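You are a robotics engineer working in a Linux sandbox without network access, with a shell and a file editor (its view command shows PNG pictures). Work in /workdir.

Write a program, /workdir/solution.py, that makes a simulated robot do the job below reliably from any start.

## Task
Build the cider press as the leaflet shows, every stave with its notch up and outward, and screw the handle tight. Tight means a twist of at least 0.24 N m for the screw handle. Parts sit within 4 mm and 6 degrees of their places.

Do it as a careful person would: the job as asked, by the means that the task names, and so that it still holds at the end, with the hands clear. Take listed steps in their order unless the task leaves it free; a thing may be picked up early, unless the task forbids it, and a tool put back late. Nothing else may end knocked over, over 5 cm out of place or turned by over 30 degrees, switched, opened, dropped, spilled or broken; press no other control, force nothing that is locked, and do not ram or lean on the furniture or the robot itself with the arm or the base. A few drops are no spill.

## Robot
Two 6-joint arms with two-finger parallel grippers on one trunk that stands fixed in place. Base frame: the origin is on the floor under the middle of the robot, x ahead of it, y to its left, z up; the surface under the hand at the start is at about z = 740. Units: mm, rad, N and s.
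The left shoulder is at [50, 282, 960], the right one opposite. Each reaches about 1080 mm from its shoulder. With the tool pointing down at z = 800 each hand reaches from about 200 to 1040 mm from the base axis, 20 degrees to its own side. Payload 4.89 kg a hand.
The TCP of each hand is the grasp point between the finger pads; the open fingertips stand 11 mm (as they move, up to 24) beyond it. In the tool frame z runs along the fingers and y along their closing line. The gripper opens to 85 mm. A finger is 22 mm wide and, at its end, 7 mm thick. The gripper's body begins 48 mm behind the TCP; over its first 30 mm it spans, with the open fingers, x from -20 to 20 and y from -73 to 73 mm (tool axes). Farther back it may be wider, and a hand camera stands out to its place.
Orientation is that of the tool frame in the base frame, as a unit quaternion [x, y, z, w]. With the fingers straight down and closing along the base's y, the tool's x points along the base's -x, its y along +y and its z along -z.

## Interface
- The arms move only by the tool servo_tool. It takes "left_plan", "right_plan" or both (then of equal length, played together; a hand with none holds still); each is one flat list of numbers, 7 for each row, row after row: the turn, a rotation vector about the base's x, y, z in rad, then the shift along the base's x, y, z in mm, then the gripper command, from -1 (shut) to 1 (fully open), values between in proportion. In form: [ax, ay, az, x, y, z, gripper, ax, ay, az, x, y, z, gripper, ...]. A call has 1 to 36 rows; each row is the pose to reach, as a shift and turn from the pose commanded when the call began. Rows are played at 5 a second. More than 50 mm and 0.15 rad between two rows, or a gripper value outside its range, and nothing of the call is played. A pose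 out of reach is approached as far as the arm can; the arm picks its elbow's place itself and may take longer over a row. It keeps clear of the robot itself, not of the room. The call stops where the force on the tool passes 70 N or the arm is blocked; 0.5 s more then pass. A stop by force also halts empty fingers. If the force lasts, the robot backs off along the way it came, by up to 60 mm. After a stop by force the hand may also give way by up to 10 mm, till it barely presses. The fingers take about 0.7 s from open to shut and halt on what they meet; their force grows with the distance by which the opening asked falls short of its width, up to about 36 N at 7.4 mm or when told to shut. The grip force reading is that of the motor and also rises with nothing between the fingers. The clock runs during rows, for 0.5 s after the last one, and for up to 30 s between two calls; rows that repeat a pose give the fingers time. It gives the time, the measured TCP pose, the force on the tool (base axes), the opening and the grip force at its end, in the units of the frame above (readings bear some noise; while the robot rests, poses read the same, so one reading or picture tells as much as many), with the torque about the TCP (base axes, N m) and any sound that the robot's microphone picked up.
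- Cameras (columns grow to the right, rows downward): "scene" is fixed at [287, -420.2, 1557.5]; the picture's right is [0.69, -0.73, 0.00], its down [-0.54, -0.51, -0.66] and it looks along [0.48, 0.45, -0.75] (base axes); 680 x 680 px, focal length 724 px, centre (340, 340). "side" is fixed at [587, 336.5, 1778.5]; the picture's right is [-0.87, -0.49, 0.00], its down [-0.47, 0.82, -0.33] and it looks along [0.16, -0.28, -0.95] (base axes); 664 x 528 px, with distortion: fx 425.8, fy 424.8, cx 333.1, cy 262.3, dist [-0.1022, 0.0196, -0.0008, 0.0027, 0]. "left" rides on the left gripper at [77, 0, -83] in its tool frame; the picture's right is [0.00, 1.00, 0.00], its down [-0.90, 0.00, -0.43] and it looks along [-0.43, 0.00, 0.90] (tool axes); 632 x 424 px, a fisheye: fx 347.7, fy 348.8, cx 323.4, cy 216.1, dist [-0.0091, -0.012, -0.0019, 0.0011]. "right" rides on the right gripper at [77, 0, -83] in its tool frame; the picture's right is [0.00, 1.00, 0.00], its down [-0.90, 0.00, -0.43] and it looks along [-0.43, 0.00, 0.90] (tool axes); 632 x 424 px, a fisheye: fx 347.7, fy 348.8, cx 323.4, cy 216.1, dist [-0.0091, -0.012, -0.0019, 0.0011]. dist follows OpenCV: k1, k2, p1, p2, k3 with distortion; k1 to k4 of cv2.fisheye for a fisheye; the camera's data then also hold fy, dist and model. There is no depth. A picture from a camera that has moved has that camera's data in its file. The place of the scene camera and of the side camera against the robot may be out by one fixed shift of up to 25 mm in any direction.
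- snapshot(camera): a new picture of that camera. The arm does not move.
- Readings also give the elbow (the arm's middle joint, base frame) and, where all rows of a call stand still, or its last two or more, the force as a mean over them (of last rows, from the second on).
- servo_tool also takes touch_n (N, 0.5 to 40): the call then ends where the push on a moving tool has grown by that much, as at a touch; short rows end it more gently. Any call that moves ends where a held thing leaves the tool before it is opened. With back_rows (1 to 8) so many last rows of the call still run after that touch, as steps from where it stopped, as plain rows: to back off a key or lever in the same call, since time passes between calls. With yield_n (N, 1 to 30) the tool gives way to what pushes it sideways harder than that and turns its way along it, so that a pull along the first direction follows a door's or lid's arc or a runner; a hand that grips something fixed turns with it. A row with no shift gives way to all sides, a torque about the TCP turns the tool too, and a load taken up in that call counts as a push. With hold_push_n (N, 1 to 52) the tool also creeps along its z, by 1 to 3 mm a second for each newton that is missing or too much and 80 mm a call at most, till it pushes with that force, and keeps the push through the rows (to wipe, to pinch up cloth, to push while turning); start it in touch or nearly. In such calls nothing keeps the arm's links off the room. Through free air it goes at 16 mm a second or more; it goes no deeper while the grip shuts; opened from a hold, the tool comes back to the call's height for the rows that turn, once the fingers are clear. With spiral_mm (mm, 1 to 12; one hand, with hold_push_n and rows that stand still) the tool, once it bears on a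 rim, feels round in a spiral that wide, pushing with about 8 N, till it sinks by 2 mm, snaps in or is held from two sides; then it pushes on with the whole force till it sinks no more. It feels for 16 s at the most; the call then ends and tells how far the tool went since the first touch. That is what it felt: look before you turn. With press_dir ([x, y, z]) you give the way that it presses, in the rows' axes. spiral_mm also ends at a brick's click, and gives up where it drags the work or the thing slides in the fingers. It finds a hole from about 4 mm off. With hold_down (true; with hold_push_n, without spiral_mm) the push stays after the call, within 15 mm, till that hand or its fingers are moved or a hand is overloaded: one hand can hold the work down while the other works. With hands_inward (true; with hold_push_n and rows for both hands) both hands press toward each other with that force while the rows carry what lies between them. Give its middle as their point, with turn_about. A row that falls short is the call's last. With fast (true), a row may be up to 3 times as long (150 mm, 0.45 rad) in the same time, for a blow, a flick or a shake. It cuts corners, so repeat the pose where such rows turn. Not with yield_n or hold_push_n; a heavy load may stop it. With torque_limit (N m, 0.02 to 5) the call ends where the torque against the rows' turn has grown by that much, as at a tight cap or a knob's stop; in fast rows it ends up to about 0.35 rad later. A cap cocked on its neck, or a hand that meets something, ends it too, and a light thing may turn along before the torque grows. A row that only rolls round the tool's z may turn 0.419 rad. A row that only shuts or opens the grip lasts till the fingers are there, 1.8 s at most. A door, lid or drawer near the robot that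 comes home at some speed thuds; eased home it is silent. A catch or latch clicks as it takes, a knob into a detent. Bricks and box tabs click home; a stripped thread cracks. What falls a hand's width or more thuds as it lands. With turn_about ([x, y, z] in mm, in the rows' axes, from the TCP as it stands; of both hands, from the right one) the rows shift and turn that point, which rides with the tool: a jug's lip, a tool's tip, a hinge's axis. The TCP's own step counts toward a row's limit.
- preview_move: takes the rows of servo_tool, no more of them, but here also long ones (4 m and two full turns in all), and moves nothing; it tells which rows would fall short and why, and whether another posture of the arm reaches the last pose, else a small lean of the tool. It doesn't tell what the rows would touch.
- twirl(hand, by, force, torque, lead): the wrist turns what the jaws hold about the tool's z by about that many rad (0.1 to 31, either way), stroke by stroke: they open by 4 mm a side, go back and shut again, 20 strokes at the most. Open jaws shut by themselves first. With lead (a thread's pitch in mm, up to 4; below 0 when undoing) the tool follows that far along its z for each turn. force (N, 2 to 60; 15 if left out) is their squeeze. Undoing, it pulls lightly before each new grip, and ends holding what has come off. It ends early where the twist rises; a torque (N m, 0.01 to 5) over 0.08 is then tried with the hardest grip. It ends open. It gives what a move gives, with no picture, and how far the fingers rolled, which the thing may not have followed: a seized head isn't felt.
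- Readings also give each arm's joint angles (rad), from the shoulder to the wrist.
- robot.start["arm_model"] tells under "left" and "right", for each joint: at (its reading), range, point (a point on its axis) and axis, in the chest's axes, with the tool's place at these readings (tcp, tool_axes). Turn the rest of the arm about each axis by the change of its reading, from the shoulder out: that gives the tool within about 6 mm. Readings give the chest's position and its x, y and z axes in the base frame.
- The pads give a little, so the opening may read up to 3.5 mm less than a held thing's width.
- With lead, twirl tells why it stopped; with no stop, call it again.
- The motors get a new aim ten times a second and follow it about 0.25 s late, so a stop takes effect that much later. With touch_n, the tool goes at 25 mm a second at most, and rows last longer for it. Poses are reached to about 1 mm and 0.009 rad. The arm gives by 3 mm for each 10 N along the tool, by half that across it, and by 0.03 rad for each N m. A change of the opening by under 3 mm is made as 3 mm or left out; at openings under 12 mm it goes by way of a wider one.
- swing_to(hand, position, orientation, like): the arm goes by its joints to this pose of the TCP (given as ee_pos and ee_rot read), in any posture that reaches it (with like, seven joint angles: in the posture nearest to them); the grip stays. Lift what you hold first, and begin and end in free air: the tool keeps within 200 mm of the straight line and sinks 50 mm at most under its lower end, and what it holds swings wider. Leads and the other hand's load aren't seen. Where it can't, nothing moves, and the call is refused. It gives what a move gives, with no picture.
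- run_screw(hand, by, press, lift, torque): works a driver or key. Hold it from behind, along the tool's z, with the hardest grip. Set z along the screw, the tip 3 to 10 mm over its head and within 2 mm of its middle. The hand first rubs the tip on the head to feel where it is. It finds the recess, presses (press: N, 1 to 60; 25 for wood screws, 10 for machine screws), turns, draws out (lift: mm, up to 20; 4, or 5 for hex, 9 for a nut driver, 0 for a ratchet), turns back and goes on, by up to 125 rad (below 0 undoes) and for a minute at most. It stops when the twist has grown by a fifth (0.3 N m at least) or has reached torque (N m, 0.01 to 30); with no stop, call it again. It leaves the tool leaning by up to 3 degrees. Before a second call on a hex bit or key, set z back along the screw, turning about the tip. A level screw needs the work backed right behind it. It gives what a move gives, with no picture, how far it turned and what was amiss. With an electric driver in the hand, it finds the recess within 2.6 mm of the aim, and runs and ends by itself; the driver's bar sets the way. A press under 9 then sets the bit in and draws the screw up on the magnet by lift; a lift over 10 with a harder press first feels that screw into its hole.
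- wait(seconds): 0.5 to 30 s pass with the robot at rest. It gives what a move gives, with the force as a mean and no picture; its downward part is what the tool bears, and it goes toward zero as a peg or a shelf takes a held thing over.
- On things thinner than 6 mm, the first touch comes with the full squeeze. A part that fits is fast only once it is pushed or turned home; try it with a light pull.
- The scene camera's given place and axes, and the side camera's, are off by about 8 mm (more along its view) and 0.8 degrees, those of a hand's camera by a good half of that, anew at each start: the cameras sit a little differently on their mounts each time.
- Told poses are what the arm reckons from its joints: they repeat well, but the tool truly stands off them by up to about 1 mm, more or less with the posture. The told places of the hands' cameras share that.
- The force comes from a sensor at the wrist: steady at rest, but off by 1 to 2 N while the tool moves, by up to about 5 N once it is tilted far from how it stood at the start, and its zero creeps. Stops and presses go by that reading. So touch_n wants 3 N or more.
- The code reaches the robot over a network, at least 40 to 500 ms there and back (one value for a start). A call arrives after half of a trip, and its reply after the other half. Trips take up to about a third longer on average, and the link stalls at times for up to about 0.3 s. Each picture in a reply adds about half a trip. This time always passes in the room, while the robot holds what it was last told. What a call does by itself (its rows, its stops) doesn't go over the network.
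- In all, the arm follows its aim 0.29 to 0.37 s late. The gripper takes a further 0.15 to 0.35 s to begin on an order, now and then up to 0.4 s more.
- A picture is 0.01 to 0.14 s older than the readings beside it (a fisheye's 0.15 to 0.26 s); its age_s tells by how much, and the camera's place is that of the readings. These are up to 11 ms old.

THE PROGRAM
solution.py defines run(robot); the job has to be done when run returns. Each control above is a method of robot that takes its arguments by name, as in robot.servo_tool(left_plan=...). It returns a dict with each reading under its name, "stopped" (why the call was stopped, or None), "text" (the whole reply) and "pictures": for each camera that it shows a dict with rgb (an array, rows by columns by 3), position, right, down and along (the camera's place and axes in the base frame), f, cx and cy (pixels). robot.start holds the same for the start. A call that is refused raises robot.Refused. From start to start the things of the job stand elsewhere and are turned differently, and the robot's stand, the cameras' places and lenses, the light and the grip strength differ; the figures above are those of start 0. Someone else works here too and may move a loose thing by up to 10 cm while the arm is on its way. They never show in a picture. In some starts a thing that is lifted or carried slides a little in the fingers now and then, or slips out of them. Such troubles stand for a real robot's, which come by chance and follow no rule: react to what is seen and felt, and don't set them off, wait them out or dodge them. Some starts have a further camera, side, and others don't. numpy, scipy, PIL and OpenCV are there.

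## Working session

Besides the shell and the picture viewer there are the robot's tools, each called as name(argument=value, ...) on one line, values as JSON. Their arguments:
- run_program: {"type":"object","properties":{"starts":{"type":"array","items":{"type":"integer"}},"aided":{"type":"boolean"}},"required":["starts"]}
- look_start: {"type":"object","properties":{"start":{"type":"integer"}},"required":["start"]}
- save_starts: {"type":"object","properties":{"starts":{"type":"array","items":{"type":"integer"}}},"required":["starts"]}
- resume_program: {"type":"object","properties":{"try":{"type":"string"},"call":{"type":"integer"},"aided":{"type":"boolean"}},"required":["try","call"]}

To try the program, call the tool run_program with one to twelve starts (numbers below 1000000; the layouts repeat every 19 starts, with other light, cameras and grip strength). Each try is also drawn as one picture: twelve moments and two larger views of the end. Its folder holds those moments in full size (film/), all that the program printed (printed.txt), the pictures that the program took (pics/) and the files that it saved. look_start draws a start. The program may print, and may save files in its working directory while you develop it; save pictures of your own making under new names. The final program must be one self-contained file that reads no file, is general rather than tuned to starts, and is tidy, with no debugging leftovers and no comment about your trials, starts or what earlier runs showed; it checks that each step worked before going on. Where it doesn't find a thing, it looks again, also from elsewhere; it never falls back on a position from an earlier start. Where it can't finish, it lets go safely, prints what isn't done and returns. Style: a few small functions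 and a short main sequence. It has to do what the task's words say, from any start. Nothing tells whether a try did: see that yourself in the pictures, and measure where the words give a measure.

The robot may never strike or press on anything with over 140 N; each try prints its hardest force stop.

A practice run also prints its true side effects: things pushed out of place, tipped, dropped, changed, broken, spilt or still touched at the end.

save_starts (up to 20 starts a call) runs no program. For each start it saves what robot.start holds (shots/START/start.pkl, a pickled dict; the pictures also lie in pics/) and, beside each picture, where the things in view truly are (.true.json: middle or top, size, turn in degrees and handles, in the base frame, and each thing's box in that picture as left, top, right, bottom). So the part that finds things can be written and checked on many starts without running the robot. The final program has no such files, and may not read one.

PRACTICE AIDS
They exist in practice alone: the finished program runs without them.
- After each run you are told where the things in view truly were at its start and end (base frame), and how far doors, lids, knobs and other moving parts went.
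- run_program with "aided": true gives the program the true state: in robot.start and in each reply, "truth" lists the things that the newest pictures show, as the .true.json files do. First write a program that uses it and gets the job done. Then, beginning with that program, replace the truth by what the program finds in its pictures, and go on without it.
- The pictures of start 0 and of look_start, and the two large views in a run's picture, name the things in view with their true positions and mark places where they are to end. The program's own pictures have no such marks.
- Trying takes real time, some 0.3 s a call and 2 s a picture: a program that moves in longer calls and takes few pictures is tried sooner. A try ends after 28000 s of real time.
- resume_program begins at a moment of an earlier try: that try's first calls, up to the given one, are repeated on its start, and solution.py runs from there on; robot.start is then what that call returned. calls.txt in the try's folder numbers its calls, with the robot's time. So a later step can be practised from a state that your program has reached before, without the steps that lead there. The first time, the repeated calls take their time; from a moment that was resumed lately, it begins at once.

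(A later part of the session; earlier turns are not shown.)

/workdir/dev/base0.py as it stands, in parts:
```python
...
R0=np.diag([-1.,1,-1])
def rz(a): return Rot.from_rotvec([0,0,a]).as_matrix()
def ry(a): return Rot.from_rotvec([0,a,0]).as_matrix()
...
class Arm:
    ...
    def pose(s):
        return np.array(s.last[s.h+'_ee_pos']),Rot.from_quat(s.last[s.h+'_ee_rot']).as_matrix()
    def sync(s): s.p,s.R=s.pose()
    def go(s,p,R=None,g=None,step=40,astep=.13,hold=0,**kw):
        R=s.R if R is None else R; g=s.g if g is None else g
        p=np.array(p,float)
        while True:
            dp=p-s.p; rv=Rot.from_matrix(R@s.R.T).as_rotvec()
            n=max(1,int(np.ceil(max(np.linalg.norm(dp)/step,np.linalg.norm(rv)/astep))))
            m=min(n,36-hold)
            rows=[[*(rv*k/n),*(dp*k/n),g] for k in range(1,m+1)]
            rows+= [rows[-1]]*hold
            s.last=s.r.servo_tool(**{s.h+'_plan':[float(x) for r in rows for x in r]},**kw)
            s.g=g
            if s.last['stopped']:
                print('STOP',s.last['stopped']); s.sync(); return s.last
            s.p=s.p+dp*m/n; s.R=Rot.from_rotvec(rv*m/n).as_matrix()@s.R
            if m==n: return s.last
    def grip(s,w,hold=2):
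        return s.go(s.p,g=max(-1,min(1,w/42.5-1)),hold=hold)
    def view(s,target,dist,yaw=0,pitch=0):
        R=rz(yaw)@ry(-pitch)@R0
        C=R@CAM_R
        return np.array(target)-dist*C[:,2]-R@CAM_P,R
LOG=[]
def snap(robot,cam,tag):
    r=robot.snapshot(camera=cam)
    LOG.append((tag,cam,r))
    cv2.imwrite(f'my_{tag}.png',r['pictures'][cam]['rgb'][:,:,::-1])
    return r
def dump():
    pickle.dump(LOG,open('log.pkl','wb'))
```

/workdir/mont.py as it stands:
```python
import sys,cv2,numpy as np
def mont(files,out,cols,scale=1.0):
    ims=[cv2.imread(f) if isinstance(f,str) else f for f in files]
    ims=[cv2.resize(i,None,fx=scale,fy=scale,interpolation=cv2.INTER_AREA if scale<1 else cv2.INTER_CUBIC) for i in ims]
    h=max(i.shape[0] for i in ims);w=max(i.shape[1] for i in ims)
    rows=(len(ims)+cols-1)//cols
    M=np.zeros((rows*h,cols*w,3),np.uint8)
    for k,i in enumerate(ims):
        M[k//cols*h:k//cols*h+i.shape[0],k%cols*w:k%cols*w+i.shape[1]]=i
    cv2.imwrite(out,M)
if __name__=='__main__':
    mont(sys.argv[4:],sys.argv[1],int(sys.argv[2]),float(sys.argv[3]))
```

View /workdir/v/a.png

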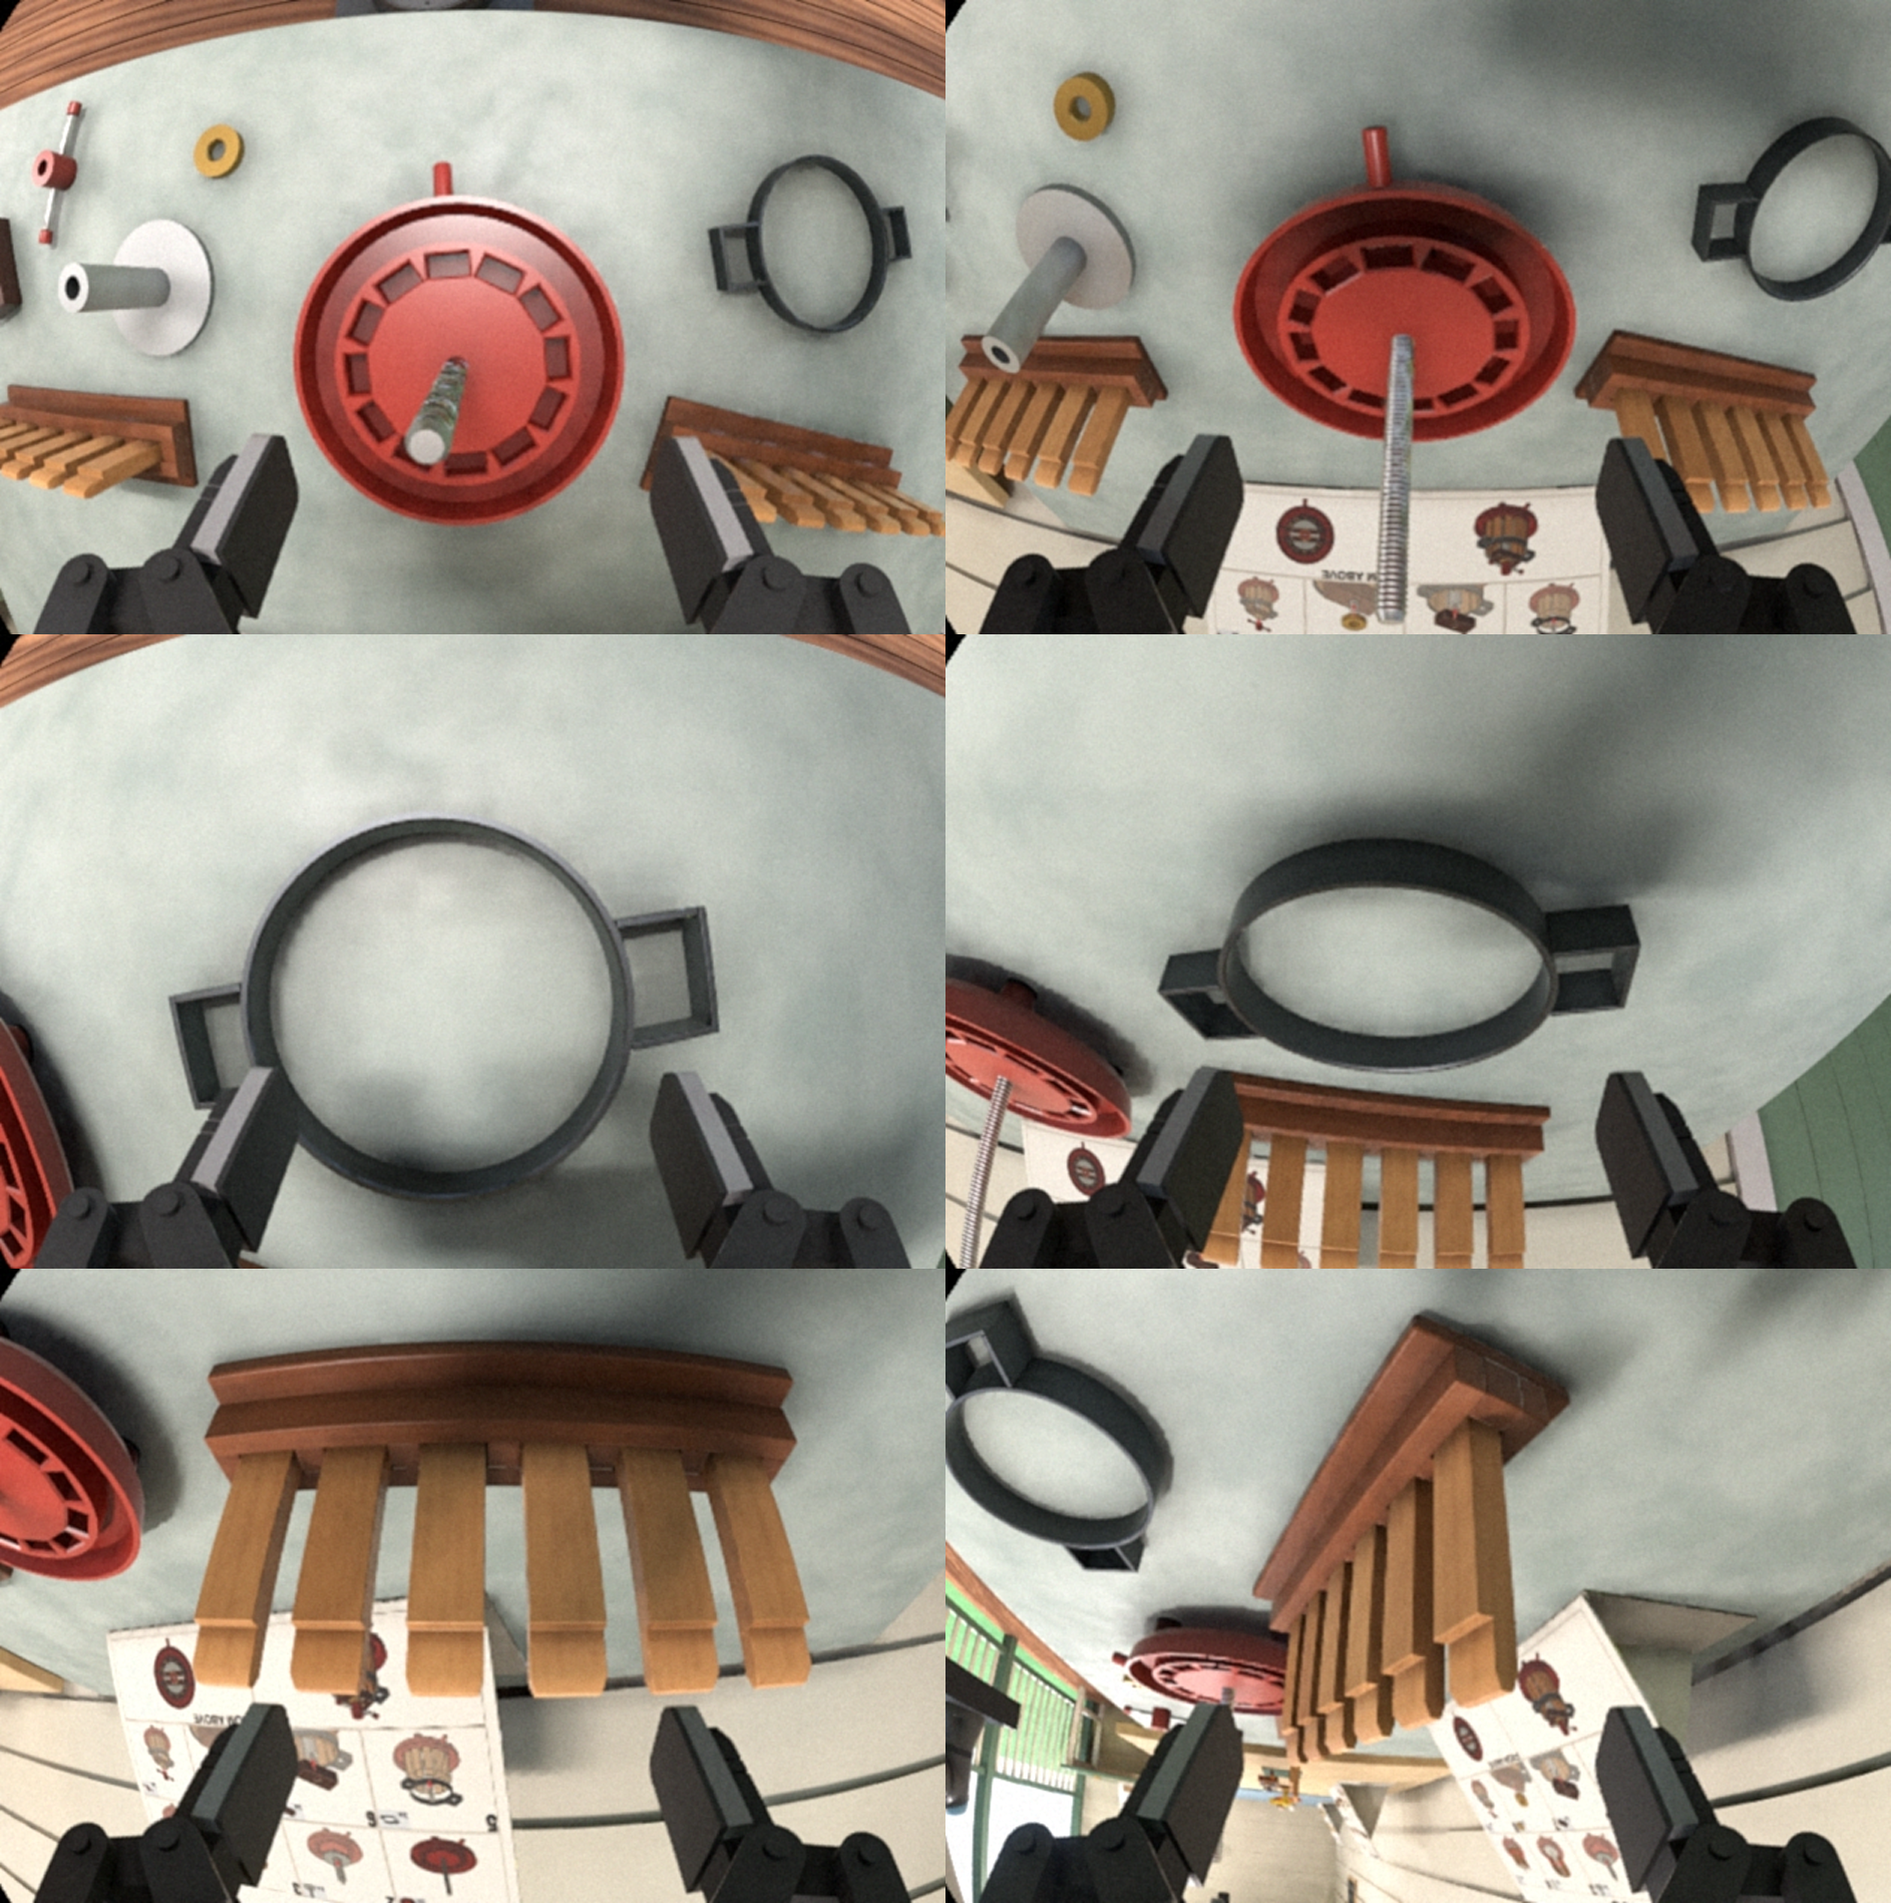

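View /workdir/v/b.png

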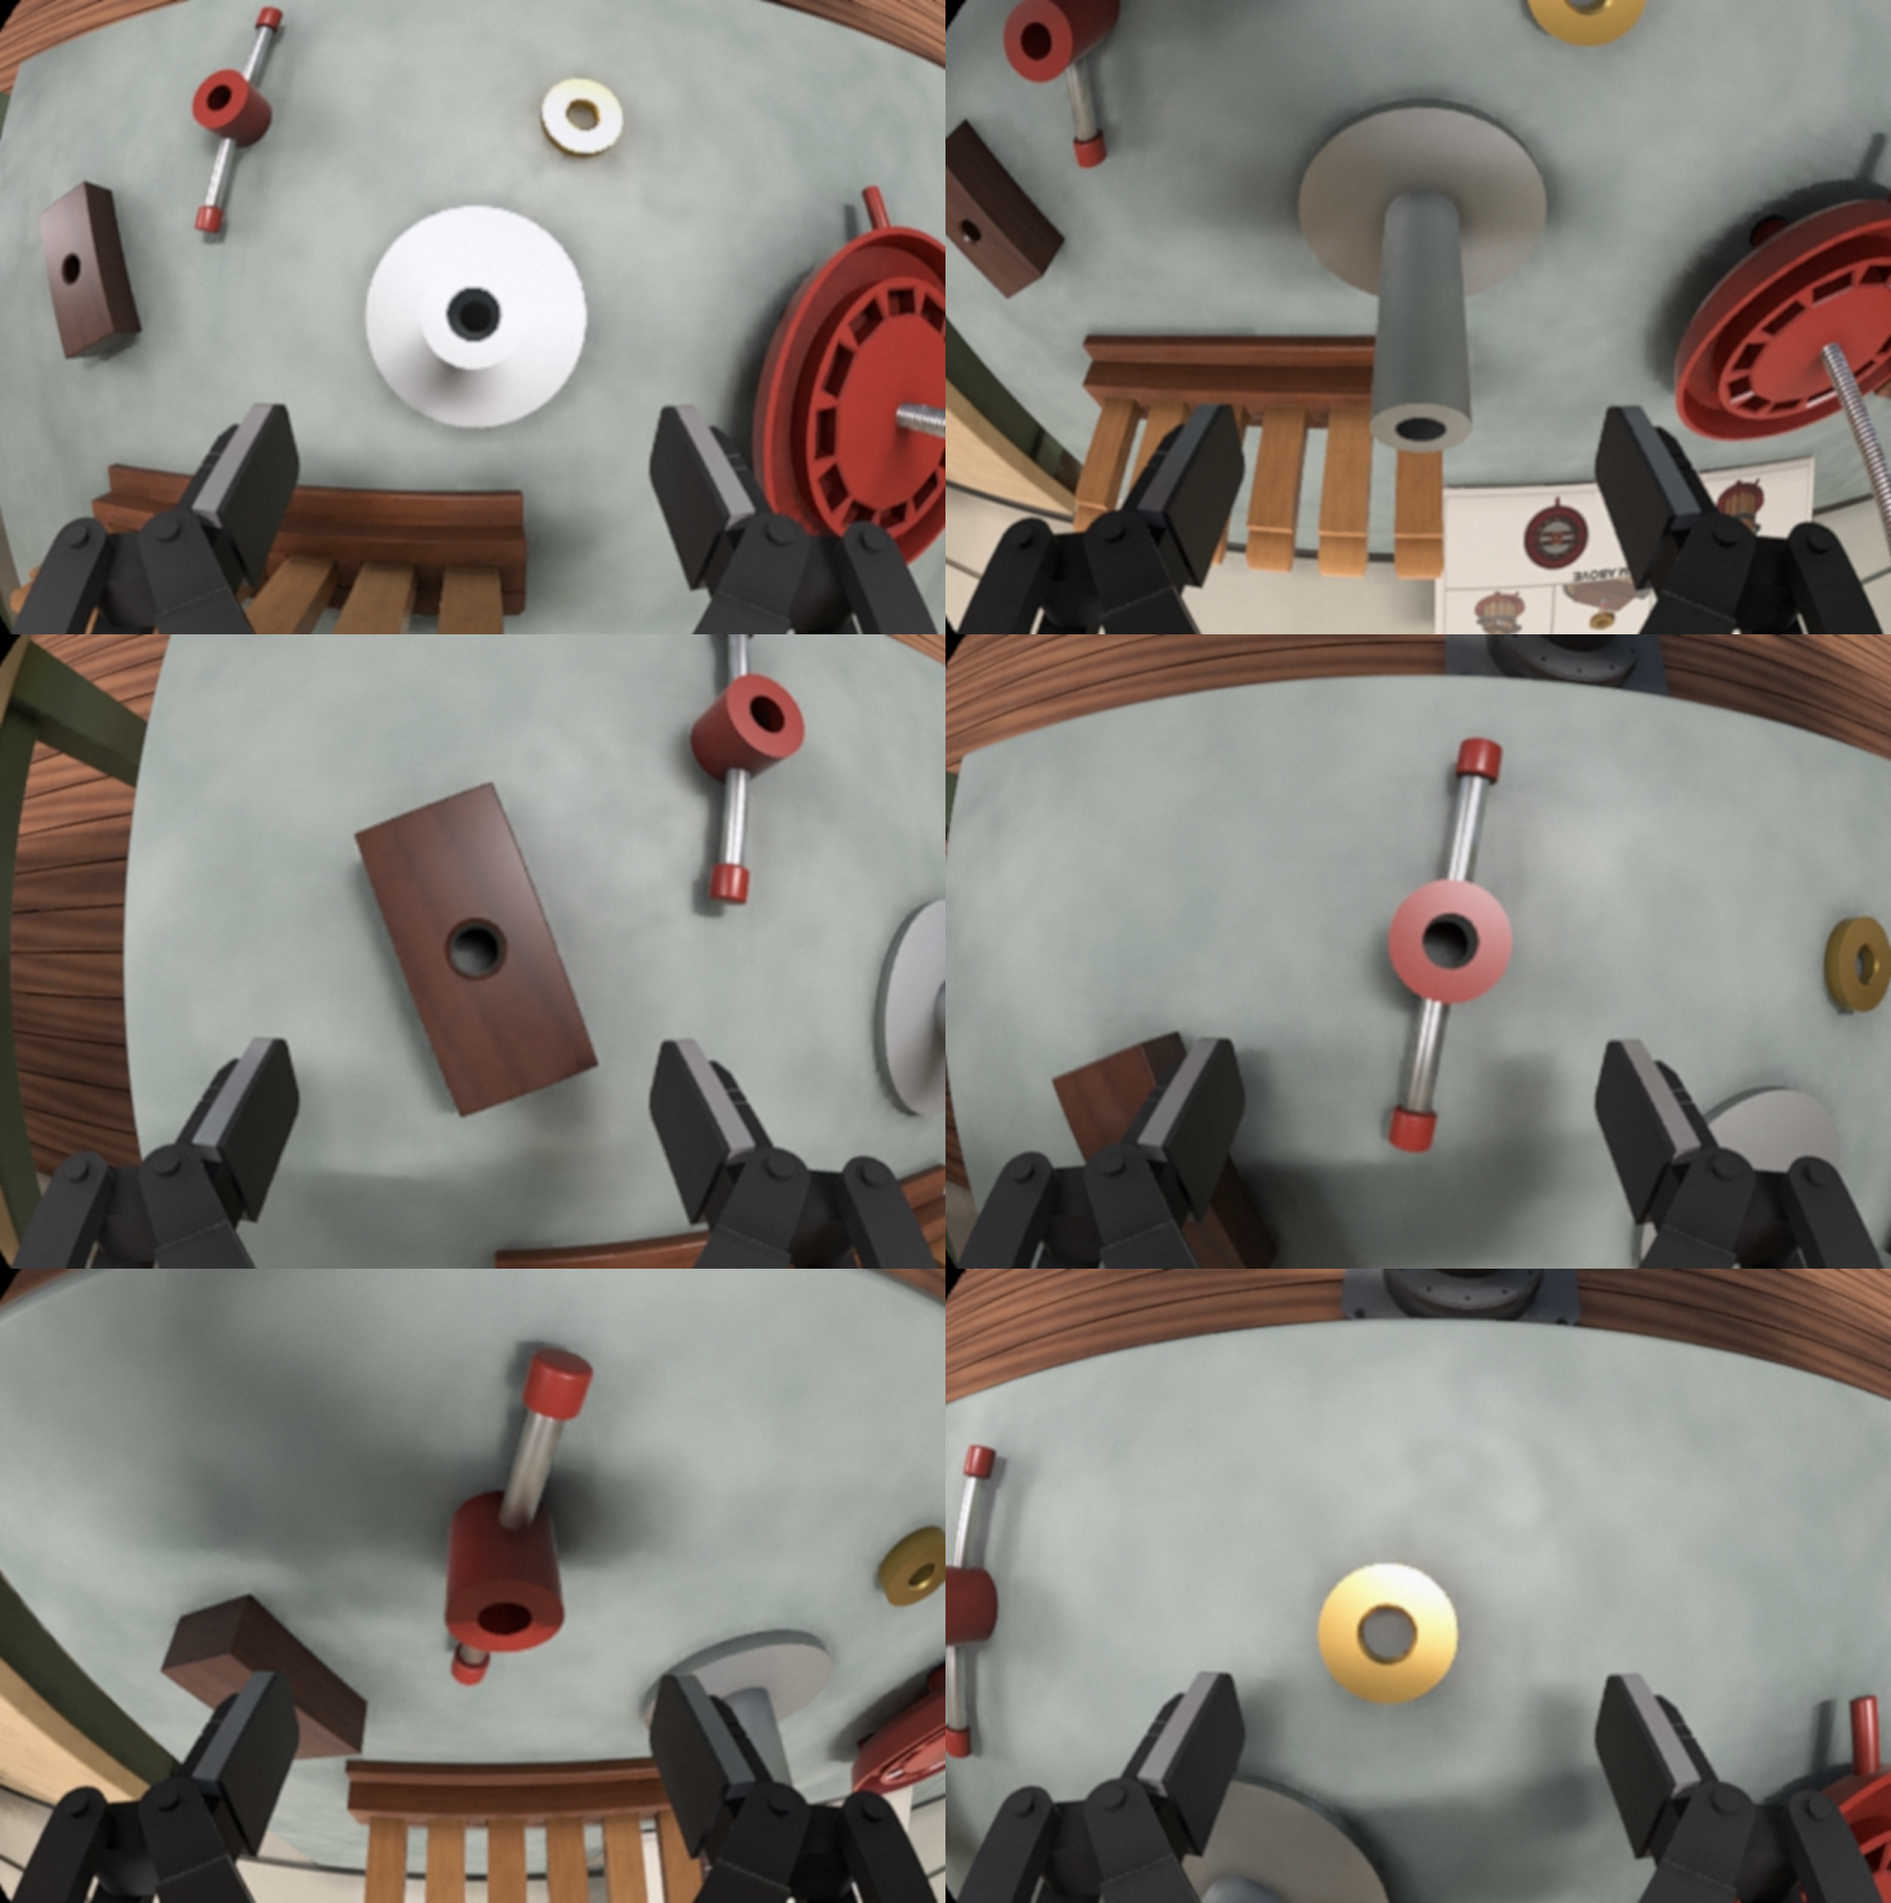

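View /workdir/v/c.png

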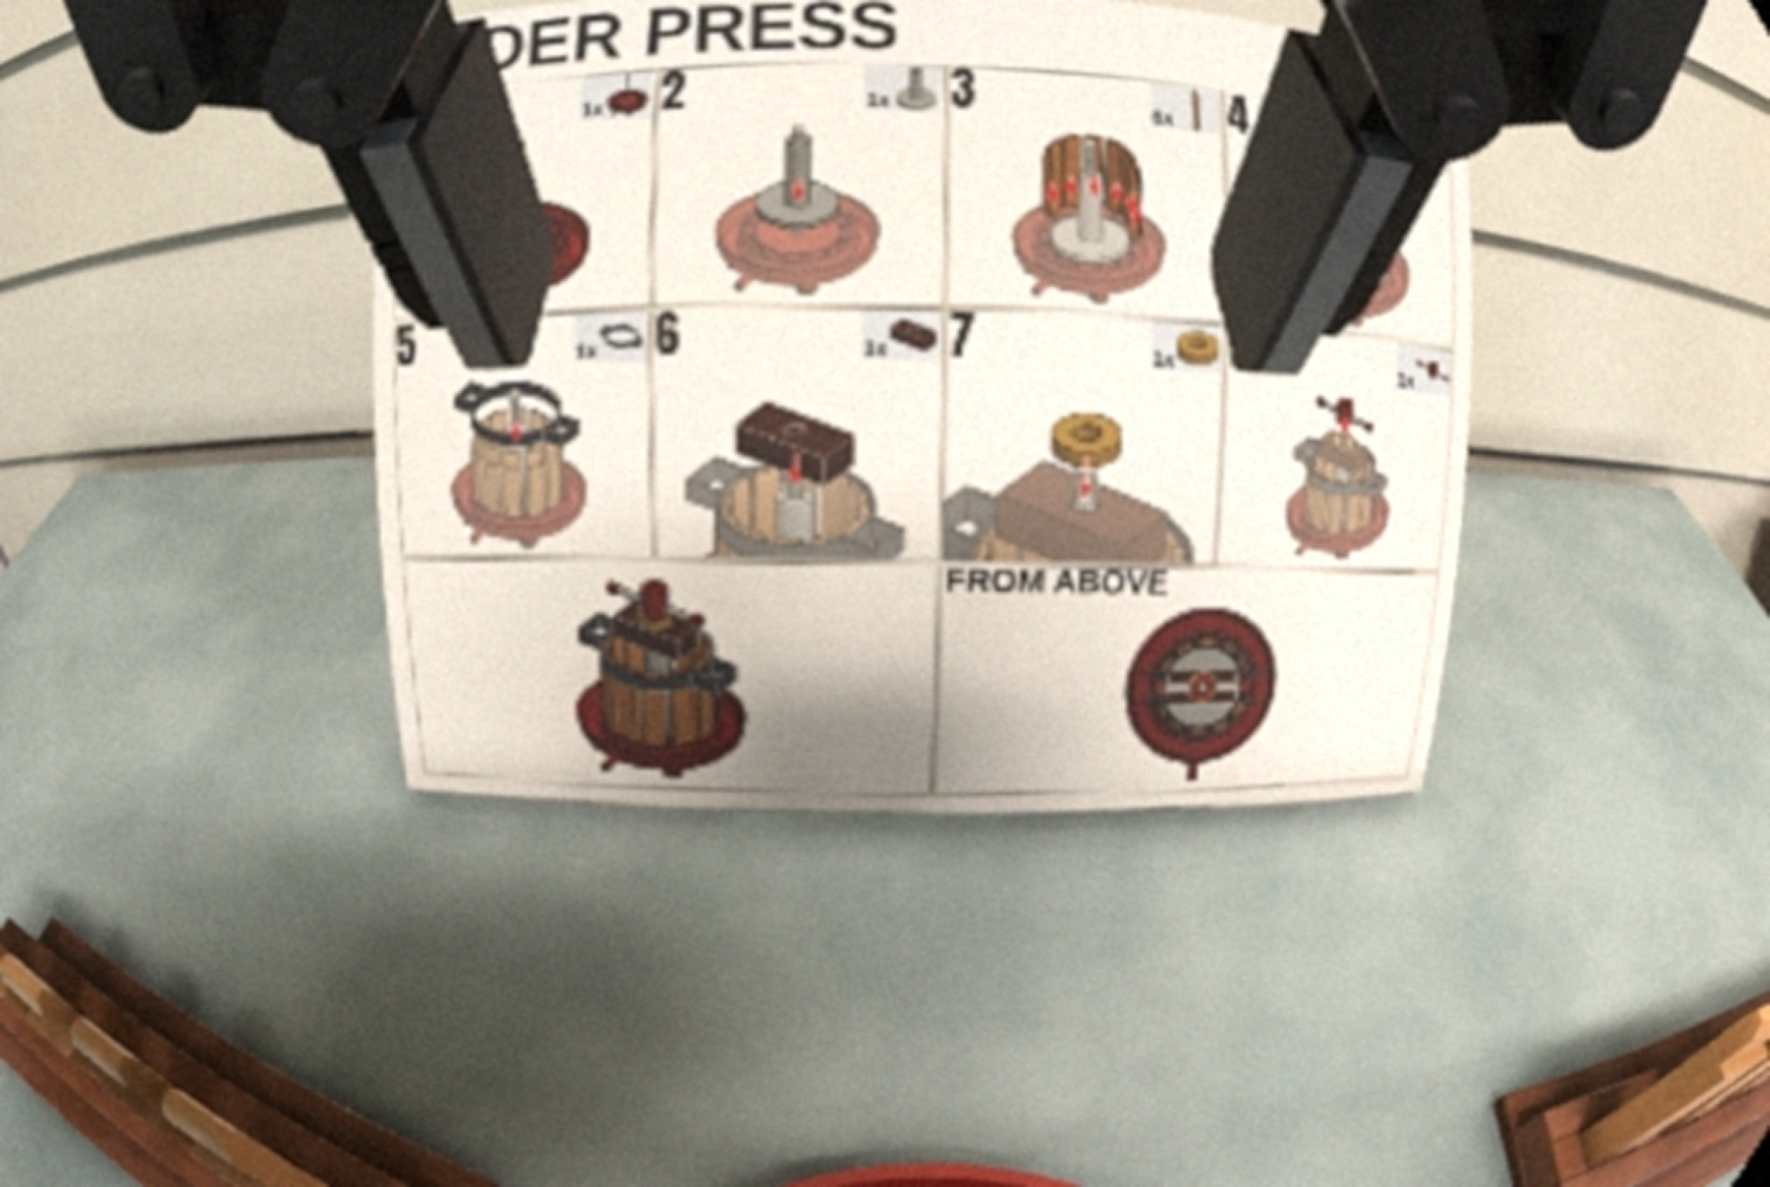

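View /workdir/runs/003_start0/film.png

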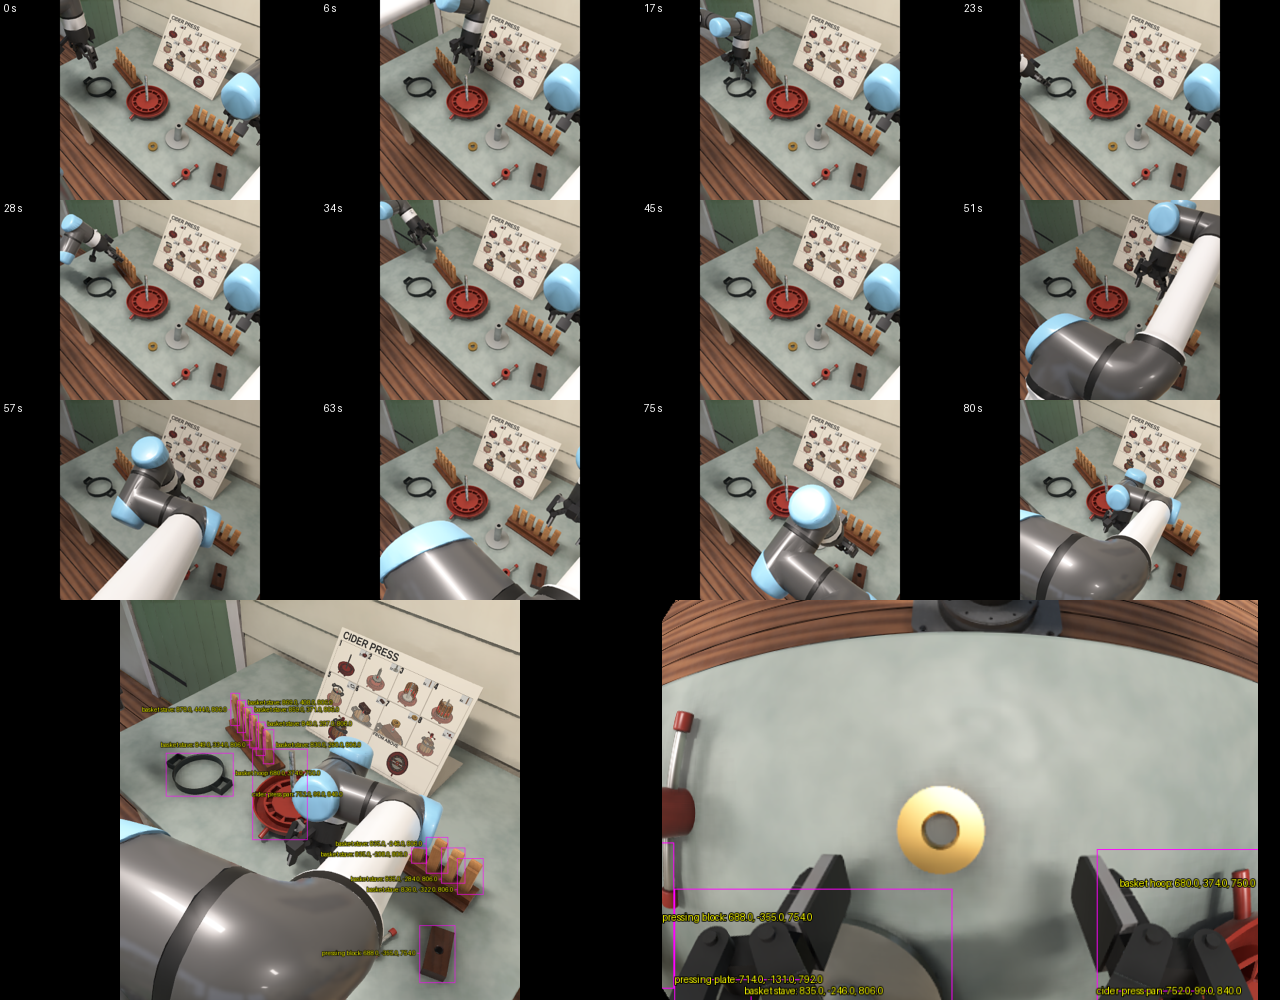

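```bash
cd /workdir; python3 - <<'E'
import re
s=open('dev/base0.py').read()
s=s.replace("            s.p=s.p+dp*m/n; s.R=Rot.from_rotvec(rv*m/n).as_matrix()@s.R\n","            s.p=s.p+dp*m/n; s.R=Rot.from_rotvec(rv*m/n).as_matrix()@s.R\n            if np.linalg.norm(s.pose()[0]-s.p)>5:\n                print('SHORT',s.p,s.pose()[0]);print(s.last['text'][:300]); s.sync(); return s.last\n")
s=s.replace("    LOG.append((tag,cam,r))","    LOG.append((tag,cam,r,LAST.get('r')))").replace("LOG=[]","LOG=[];LAST={}").replace("            s.g=g\n","            s.g=g; LAST['r']=s.last\n")
open('dev/base0.py','w').write(s)
E
cat > dev/e2.py <<'E'
def run(robot):
    L=Arm(robot,'left');R=Arm(robot,'right')
    pan=np.array([550.5,39.3,780.])
    d=np.radians
    def look(A,tag,target,dist,yaw=0,pitch=0,up=1020):
        p,Rm=A.view(target,dist,d(yaw),d(pitch))
        z=max(up,p[2]); 
        if A.p[2]<up-1: A.go([*A.p[:2],up])
        if z>p[2]: A.go([*p[:2],z],Rm)
        r=A.go(p,Rm,hold=3)
        print(tag,p.round(1),(A.pose()[0]-p).round(1),Rot.from_matrix(A.pose()[1]@Rm.T).as_rotvec().round(4),r[A.h+'_joint angles'])
        return snap(robot,A.h,tag)
    def at(A,tag,p,yaw,pitch=0):
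        Rm=rz(d(yaw))@ry(-d(pitch))@R0
        r=A.go(p,Rm,hold=3)
        print(tag,np.round(p,1),(A.pose()[0]-p).round(1),Rot.from_matrix(A.pose()[1]@Rm.T).as_rotvec().round(4),r[A.h+'_joint angles'])
        return snap(robot,A.h,tag)
    for A,sg in ((L,1),(R,-1)):
        h=A.h[0]
        for k,yaw in enumerate([0,75,150,75,-75,-150,-75]):
            if k in (3,6): A.go(A.p,rz(d(yaw))@R0); continue
            at(A,f'{h}roll{k}',pan+[0,0,200],yaw)
        at(A,f'{h}hi',pan+[0,0,300],0)
        look(A,f'{h}top',pan,330,0,-25)
        look(A,f'{h}tilt1',pan,280,0,20)
        look(A,f'{h}tilt2',pan,280,-sg*70,20)
        look(A,f'{h}tilt3',pan,280,sg*60,10)
        look(A,f'{h}near',pan+[-60,0,0],170,0,5)
        if A is L:
            look(A,'hoop1',[488,315,750],190,0,-25)
            look(A,'hoop2',[488,315,750],200,60,0)
            look(A,'hoop3',[488,315,750],200,-60,10)
            look(A,'st1',[735,306,850],150,17,0)
            look(A,'st2',[735,306,850],150,17,-25)
            look(A,'st3',[712,379,850],130,-73,10)
            look(A,'st4',[712,379,850],130,-73,-25)
        else:
            look(A,'plate1',[620,-185,830],180,0,-25)
            look(A,'plate2',[620,-185,800],200,60,15)
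            look(A,'plate3',[620,-185,800],200,-30,15)
            look(A,'block1',[612,-379,768],160,0,-25)
            look(A,'block2',[612,-379,768],160,60,10)
            look(A,'small1',[430,-200,750],300,0,-25)
            look(A,'small2',[430,-200,750],260,70,0)
            look(A,'small3',[430,-200,750],260,-70,0)
        A.go([*A.p[:2],1050]);A.go([520,sg*380,1050],R0)
    # gripper seen from the side by the other camera
    R.go([600,-10,1050],rz(d(90))@R0)
    for w in (85,40,20,10):
        R.grip(w,3)
        if w==85:
            p,Rm=L.view([600,-10,1080],230,d(-90),d(55)); L.go(p,Rm,hold=3)
        snap(robot,'left',f'grip{w}'); snap(robot,'right',f'own{w}'); print(R.last['right_width'])
    dump()
E
cat dev/base0.py dev/e2.py > solution.py
```

```text
(no output)
```

run_program(starts=[8])

```text
start 8: the program ran to its end; ended at 236 s after 144 calls; force stops 0; side effects: none; picture: runs/004_start8/film.png
truly, at the start (base frame, mm): cider press pan middle [538.0, 40.0, 840.0], turned -93.0 degrees; basket stave middle [712.0, 379.0, 806.0], turned -163.0 degrees; basket stave middle [724.0, 342.0, 806.0], turned -163.0 degrees; basket stave middle [735.0, 306.0, 806.0], turned -163.0 degrees; basket stave middle [746.0, 270.0, 806.0], turned -163.0 degrees; basket stave middle [758.0, 234.0, 806.0], turned -163.0 degrees; basket stave middle [769.0, 197.0, 806.0], turned -163.0 degrees; basket stave middle [769.0, -116.0, 806.0], turned 168.0 degrees; basket stave middle [761.0, -153.0, 806.0], turned 168.0 degrees; basket stave middle [753.0, -190.0, 806.0], turned 168.0 degrees; basket stave middle [745.0, -227.0, 806.0], turned 168.0 degrees; basket stave middle [738.0, -265.0, 806.0], turned 168.0 degrees; basket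 stave middle [730.0, -302.0, 806.0], turned 168.0 degrees; basket hoop middle [488.0, 315.0, 750.0], turned -107.0 degrees; pressing plate middle [620.0, -185.0, 792.0], turned -89.0 degrees; pressing block middle [612.0, -379.0, 754.0], turned -105.0 degrees
truly, at the end (base frame, mm): cider press pan middle [538.0, 40.0, 840.0], turned -93.0 degrees; basket stave middle [712.0, 379.0, 806.0], turned -163.0 degrees; basket stave middle [724.0, 342.0, 806.0], turned -163.0 degrees; basket stave middle [735.0, 306.0, 806.0], turned -163.0 degrees; basket stave middle [746.0, 270.0, 806.0], turned -163.0 degrees; basket stave middle [758.0, 234.0, 806.0], turned -163.0 degrees; basket stave middle [769.0, 197.0, 806.0], turned -163.0 degrees; basket stave middle [769.0, -116.0, 806.0], turned 168.0 degrees; basket stave middle [761.0, -153.0, 806.0], turned 168.0 degrees; basket stave middle [753.0, -190.0, 806.0], turned 168.0 degrees; basket stave middle [745.0, -227.0, 806.0], turned 168.0 degrees; basket stave middle [738.0, -265.0, 806.0], turned 168.0 degrees; basket stave middle [730.0, -302.0, 806.0], turned 168.0 degrees; basket hoop middle [488.0, 315.0, 750.0], turned -107.0 degrees; pressing plate middle [620.0, -185.0, 792.0], turned -89.0 degrees; pressing block middle [612.0, -379.0, 754.0], turned -105.0 degrees
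8, 0.202]
st3 [716.3 364.8 887.5] [ 0.2  0.5 -0.3] [ 0.0015 -0.0009 -0.0004] [-0.185, 0.49, 0.0, 1.651, 2.162, 1.4, -1.459]
st4 [721.8 346.8 872.2] [ 0.1  0.3 -0.5] [-0.0024 -0.0013  0.0025] [0.052, 0.653, 0.0, 1.424, 1.92, 1.976, -1.187]
rroll0 [550.5  39.3 980. ] [ 0.3  0.5 -0.1] [-0.002  0.     0.   ] [0.553, 0.454, 0.0, 1.428, 1.88, 1.573, 0.553]
rroll1 [550.5  39.3 980. ] [0.2 0.3 0. ] [ 0.     0.    -0.002] [0.552, 0.452, 0.0, 1.429, 1.881, 1.571, -0.754]
rroll2 [550.5  39.3 980. ] [0.3 0.3 0.2] [-0.0014  0.0024 -0.0022] [0.552, 0.454, 0.0, 1.428, 1.878, 1.571, -2.065]
rroll4 [550.5  39.3 980. ] [0.3 0.  0.5] [-0.0032  0.0024 -0.0008] [0.552, 0.454, 0.0, 1.426, 1.876, 1.573, 1.861]
rroll5 [550.5  39.3 980. ] [ 0.8 -0.7 -0.1] [0.0009 0.0044 0.1066] [0.55, 0.454, 0.0, 1.428, 1.878, 1.567, 3.06]
rhi [ 550.5   39.3 1080. ] [ 0.4 -1.3 -0.1] [-0.002 -0.004  0.104] [0.552, 0.403, 0.0, 1.243, 1.648, 1.573, 0.445]
rtop [ 582.5   39.3 1002.2] [ 0.3 -1.1 -0.1] [ 0.0405 -0.0003  0.0996] [0.461, 0.719, 0.0, 0.901, 1.223, 1.388, 0.316]
rtilt1 [451.6  39.3 924.7] [ 1.1 -1.1  0.2] [-0.0401  0.0006  0.1007] [0.731, 0.309, 0.0, 1.915, 2.487, 1.801, 0.592]
rtilt2 [516.7 -53.6 924.7] [ 0.8 -1.2  0.1] [-0.0135 -0.0392  0.0998] [0.328, 0.225, 0.0, 2.021, 2.475, 1.304, -0.97]
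rtilt3 [514.4 101.9 939.7] [ 0.4 -0.9  0.2] [-0.0118  0.0176  0.1055] [0.719, 0.564, 0.0, 1.367, 1.894, 1.744, 1.663]
rnear [488.2  39.3 850.5] [ 1.  -1.  -0.1] [-0.0105 -0.0029  0.1036] [0.623, 0.485, 0.0, 1.782, 2.339, 1.623, 0.518]
plate1 [ 653.2 -185.   902.2] [ 1.  -1.1  0.1] [ 0.0416 -0.0042  0.0953] [0.141, 0.663, 0.0, 1.25, 1.484, 1.515, 0.024]
plate2 [ 603.  -214.4  891.9] [ 1.1 -0.8 -0.2] [-0.018  -0.0258  0.1057] [0.033, 0.288, 0.0, 1.995, 2.426, 1.353, -1.107]
plate3 [ 590.6 -168.   891.9] [ 1.  -1.   0.3] [-0.0271  0.0128  0.1011] [0.291, 0.339, 0.0, 1.936, 2.454, 1.763, 0.691]
block1 [ 645.4 -379.   820.2] [ 0.8 -0.5  0.1] [ 0.0429 -0.0003  0.1011] [-0.136, 0.654, 0.0, 1.499, 1.719, 1.632, -0.232]
block2 [ 610.7 -381.3  829.9] [ 1.  -1.1 -0.3] [-0.0083 -0.0231  0.1022] [-0.255, 0.367, 0.0, 2.053, 2.473, 1.4, -1.401]
small1 [ 462.2 -200.   942.2] [ 0.7 -0.6  0.4] [ 0.0386 -0.0003  0.1001] [0.168, 0.216, 0.0, 1.806, 1.592, 1.508, 0.044]
small2 [ 418.1 -232.7  901.7] [ 0.6 -0.9  0.1] [ 0.0007 -0.0044  0.1025] [0.141, -0.07, 0.0, 2.3, 2.238, 1.571, -1.183]
small3 [ 418.1 -167.3  901.7] [ 1. -1. -0.] [-0.0038  0.0051  0.1062] [0.302, 0.021, 0.0, 2.21, 2.227, 1.573, 1.419]
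85.2
40.4
20.4
10.4
```

```bash
cd /workdir; cd runs/004_start8; python3 ../../mont.py ../../v/a.png 3 1 my_lroll0.png my_lroll2.png my_ltop.png my_ltilt2.png my_lnear.png my_st1.png my_st2.png my_st3.png my_st4.png;  python3 ../../mont.py ../../v/b.png 3 1 my_grip85.png my_grip40.png my_grip10.png my_own40.png my_own20.png my_own10.png my_small1.png my_small2.png my_plate2.png
```

```text
(no output)
```

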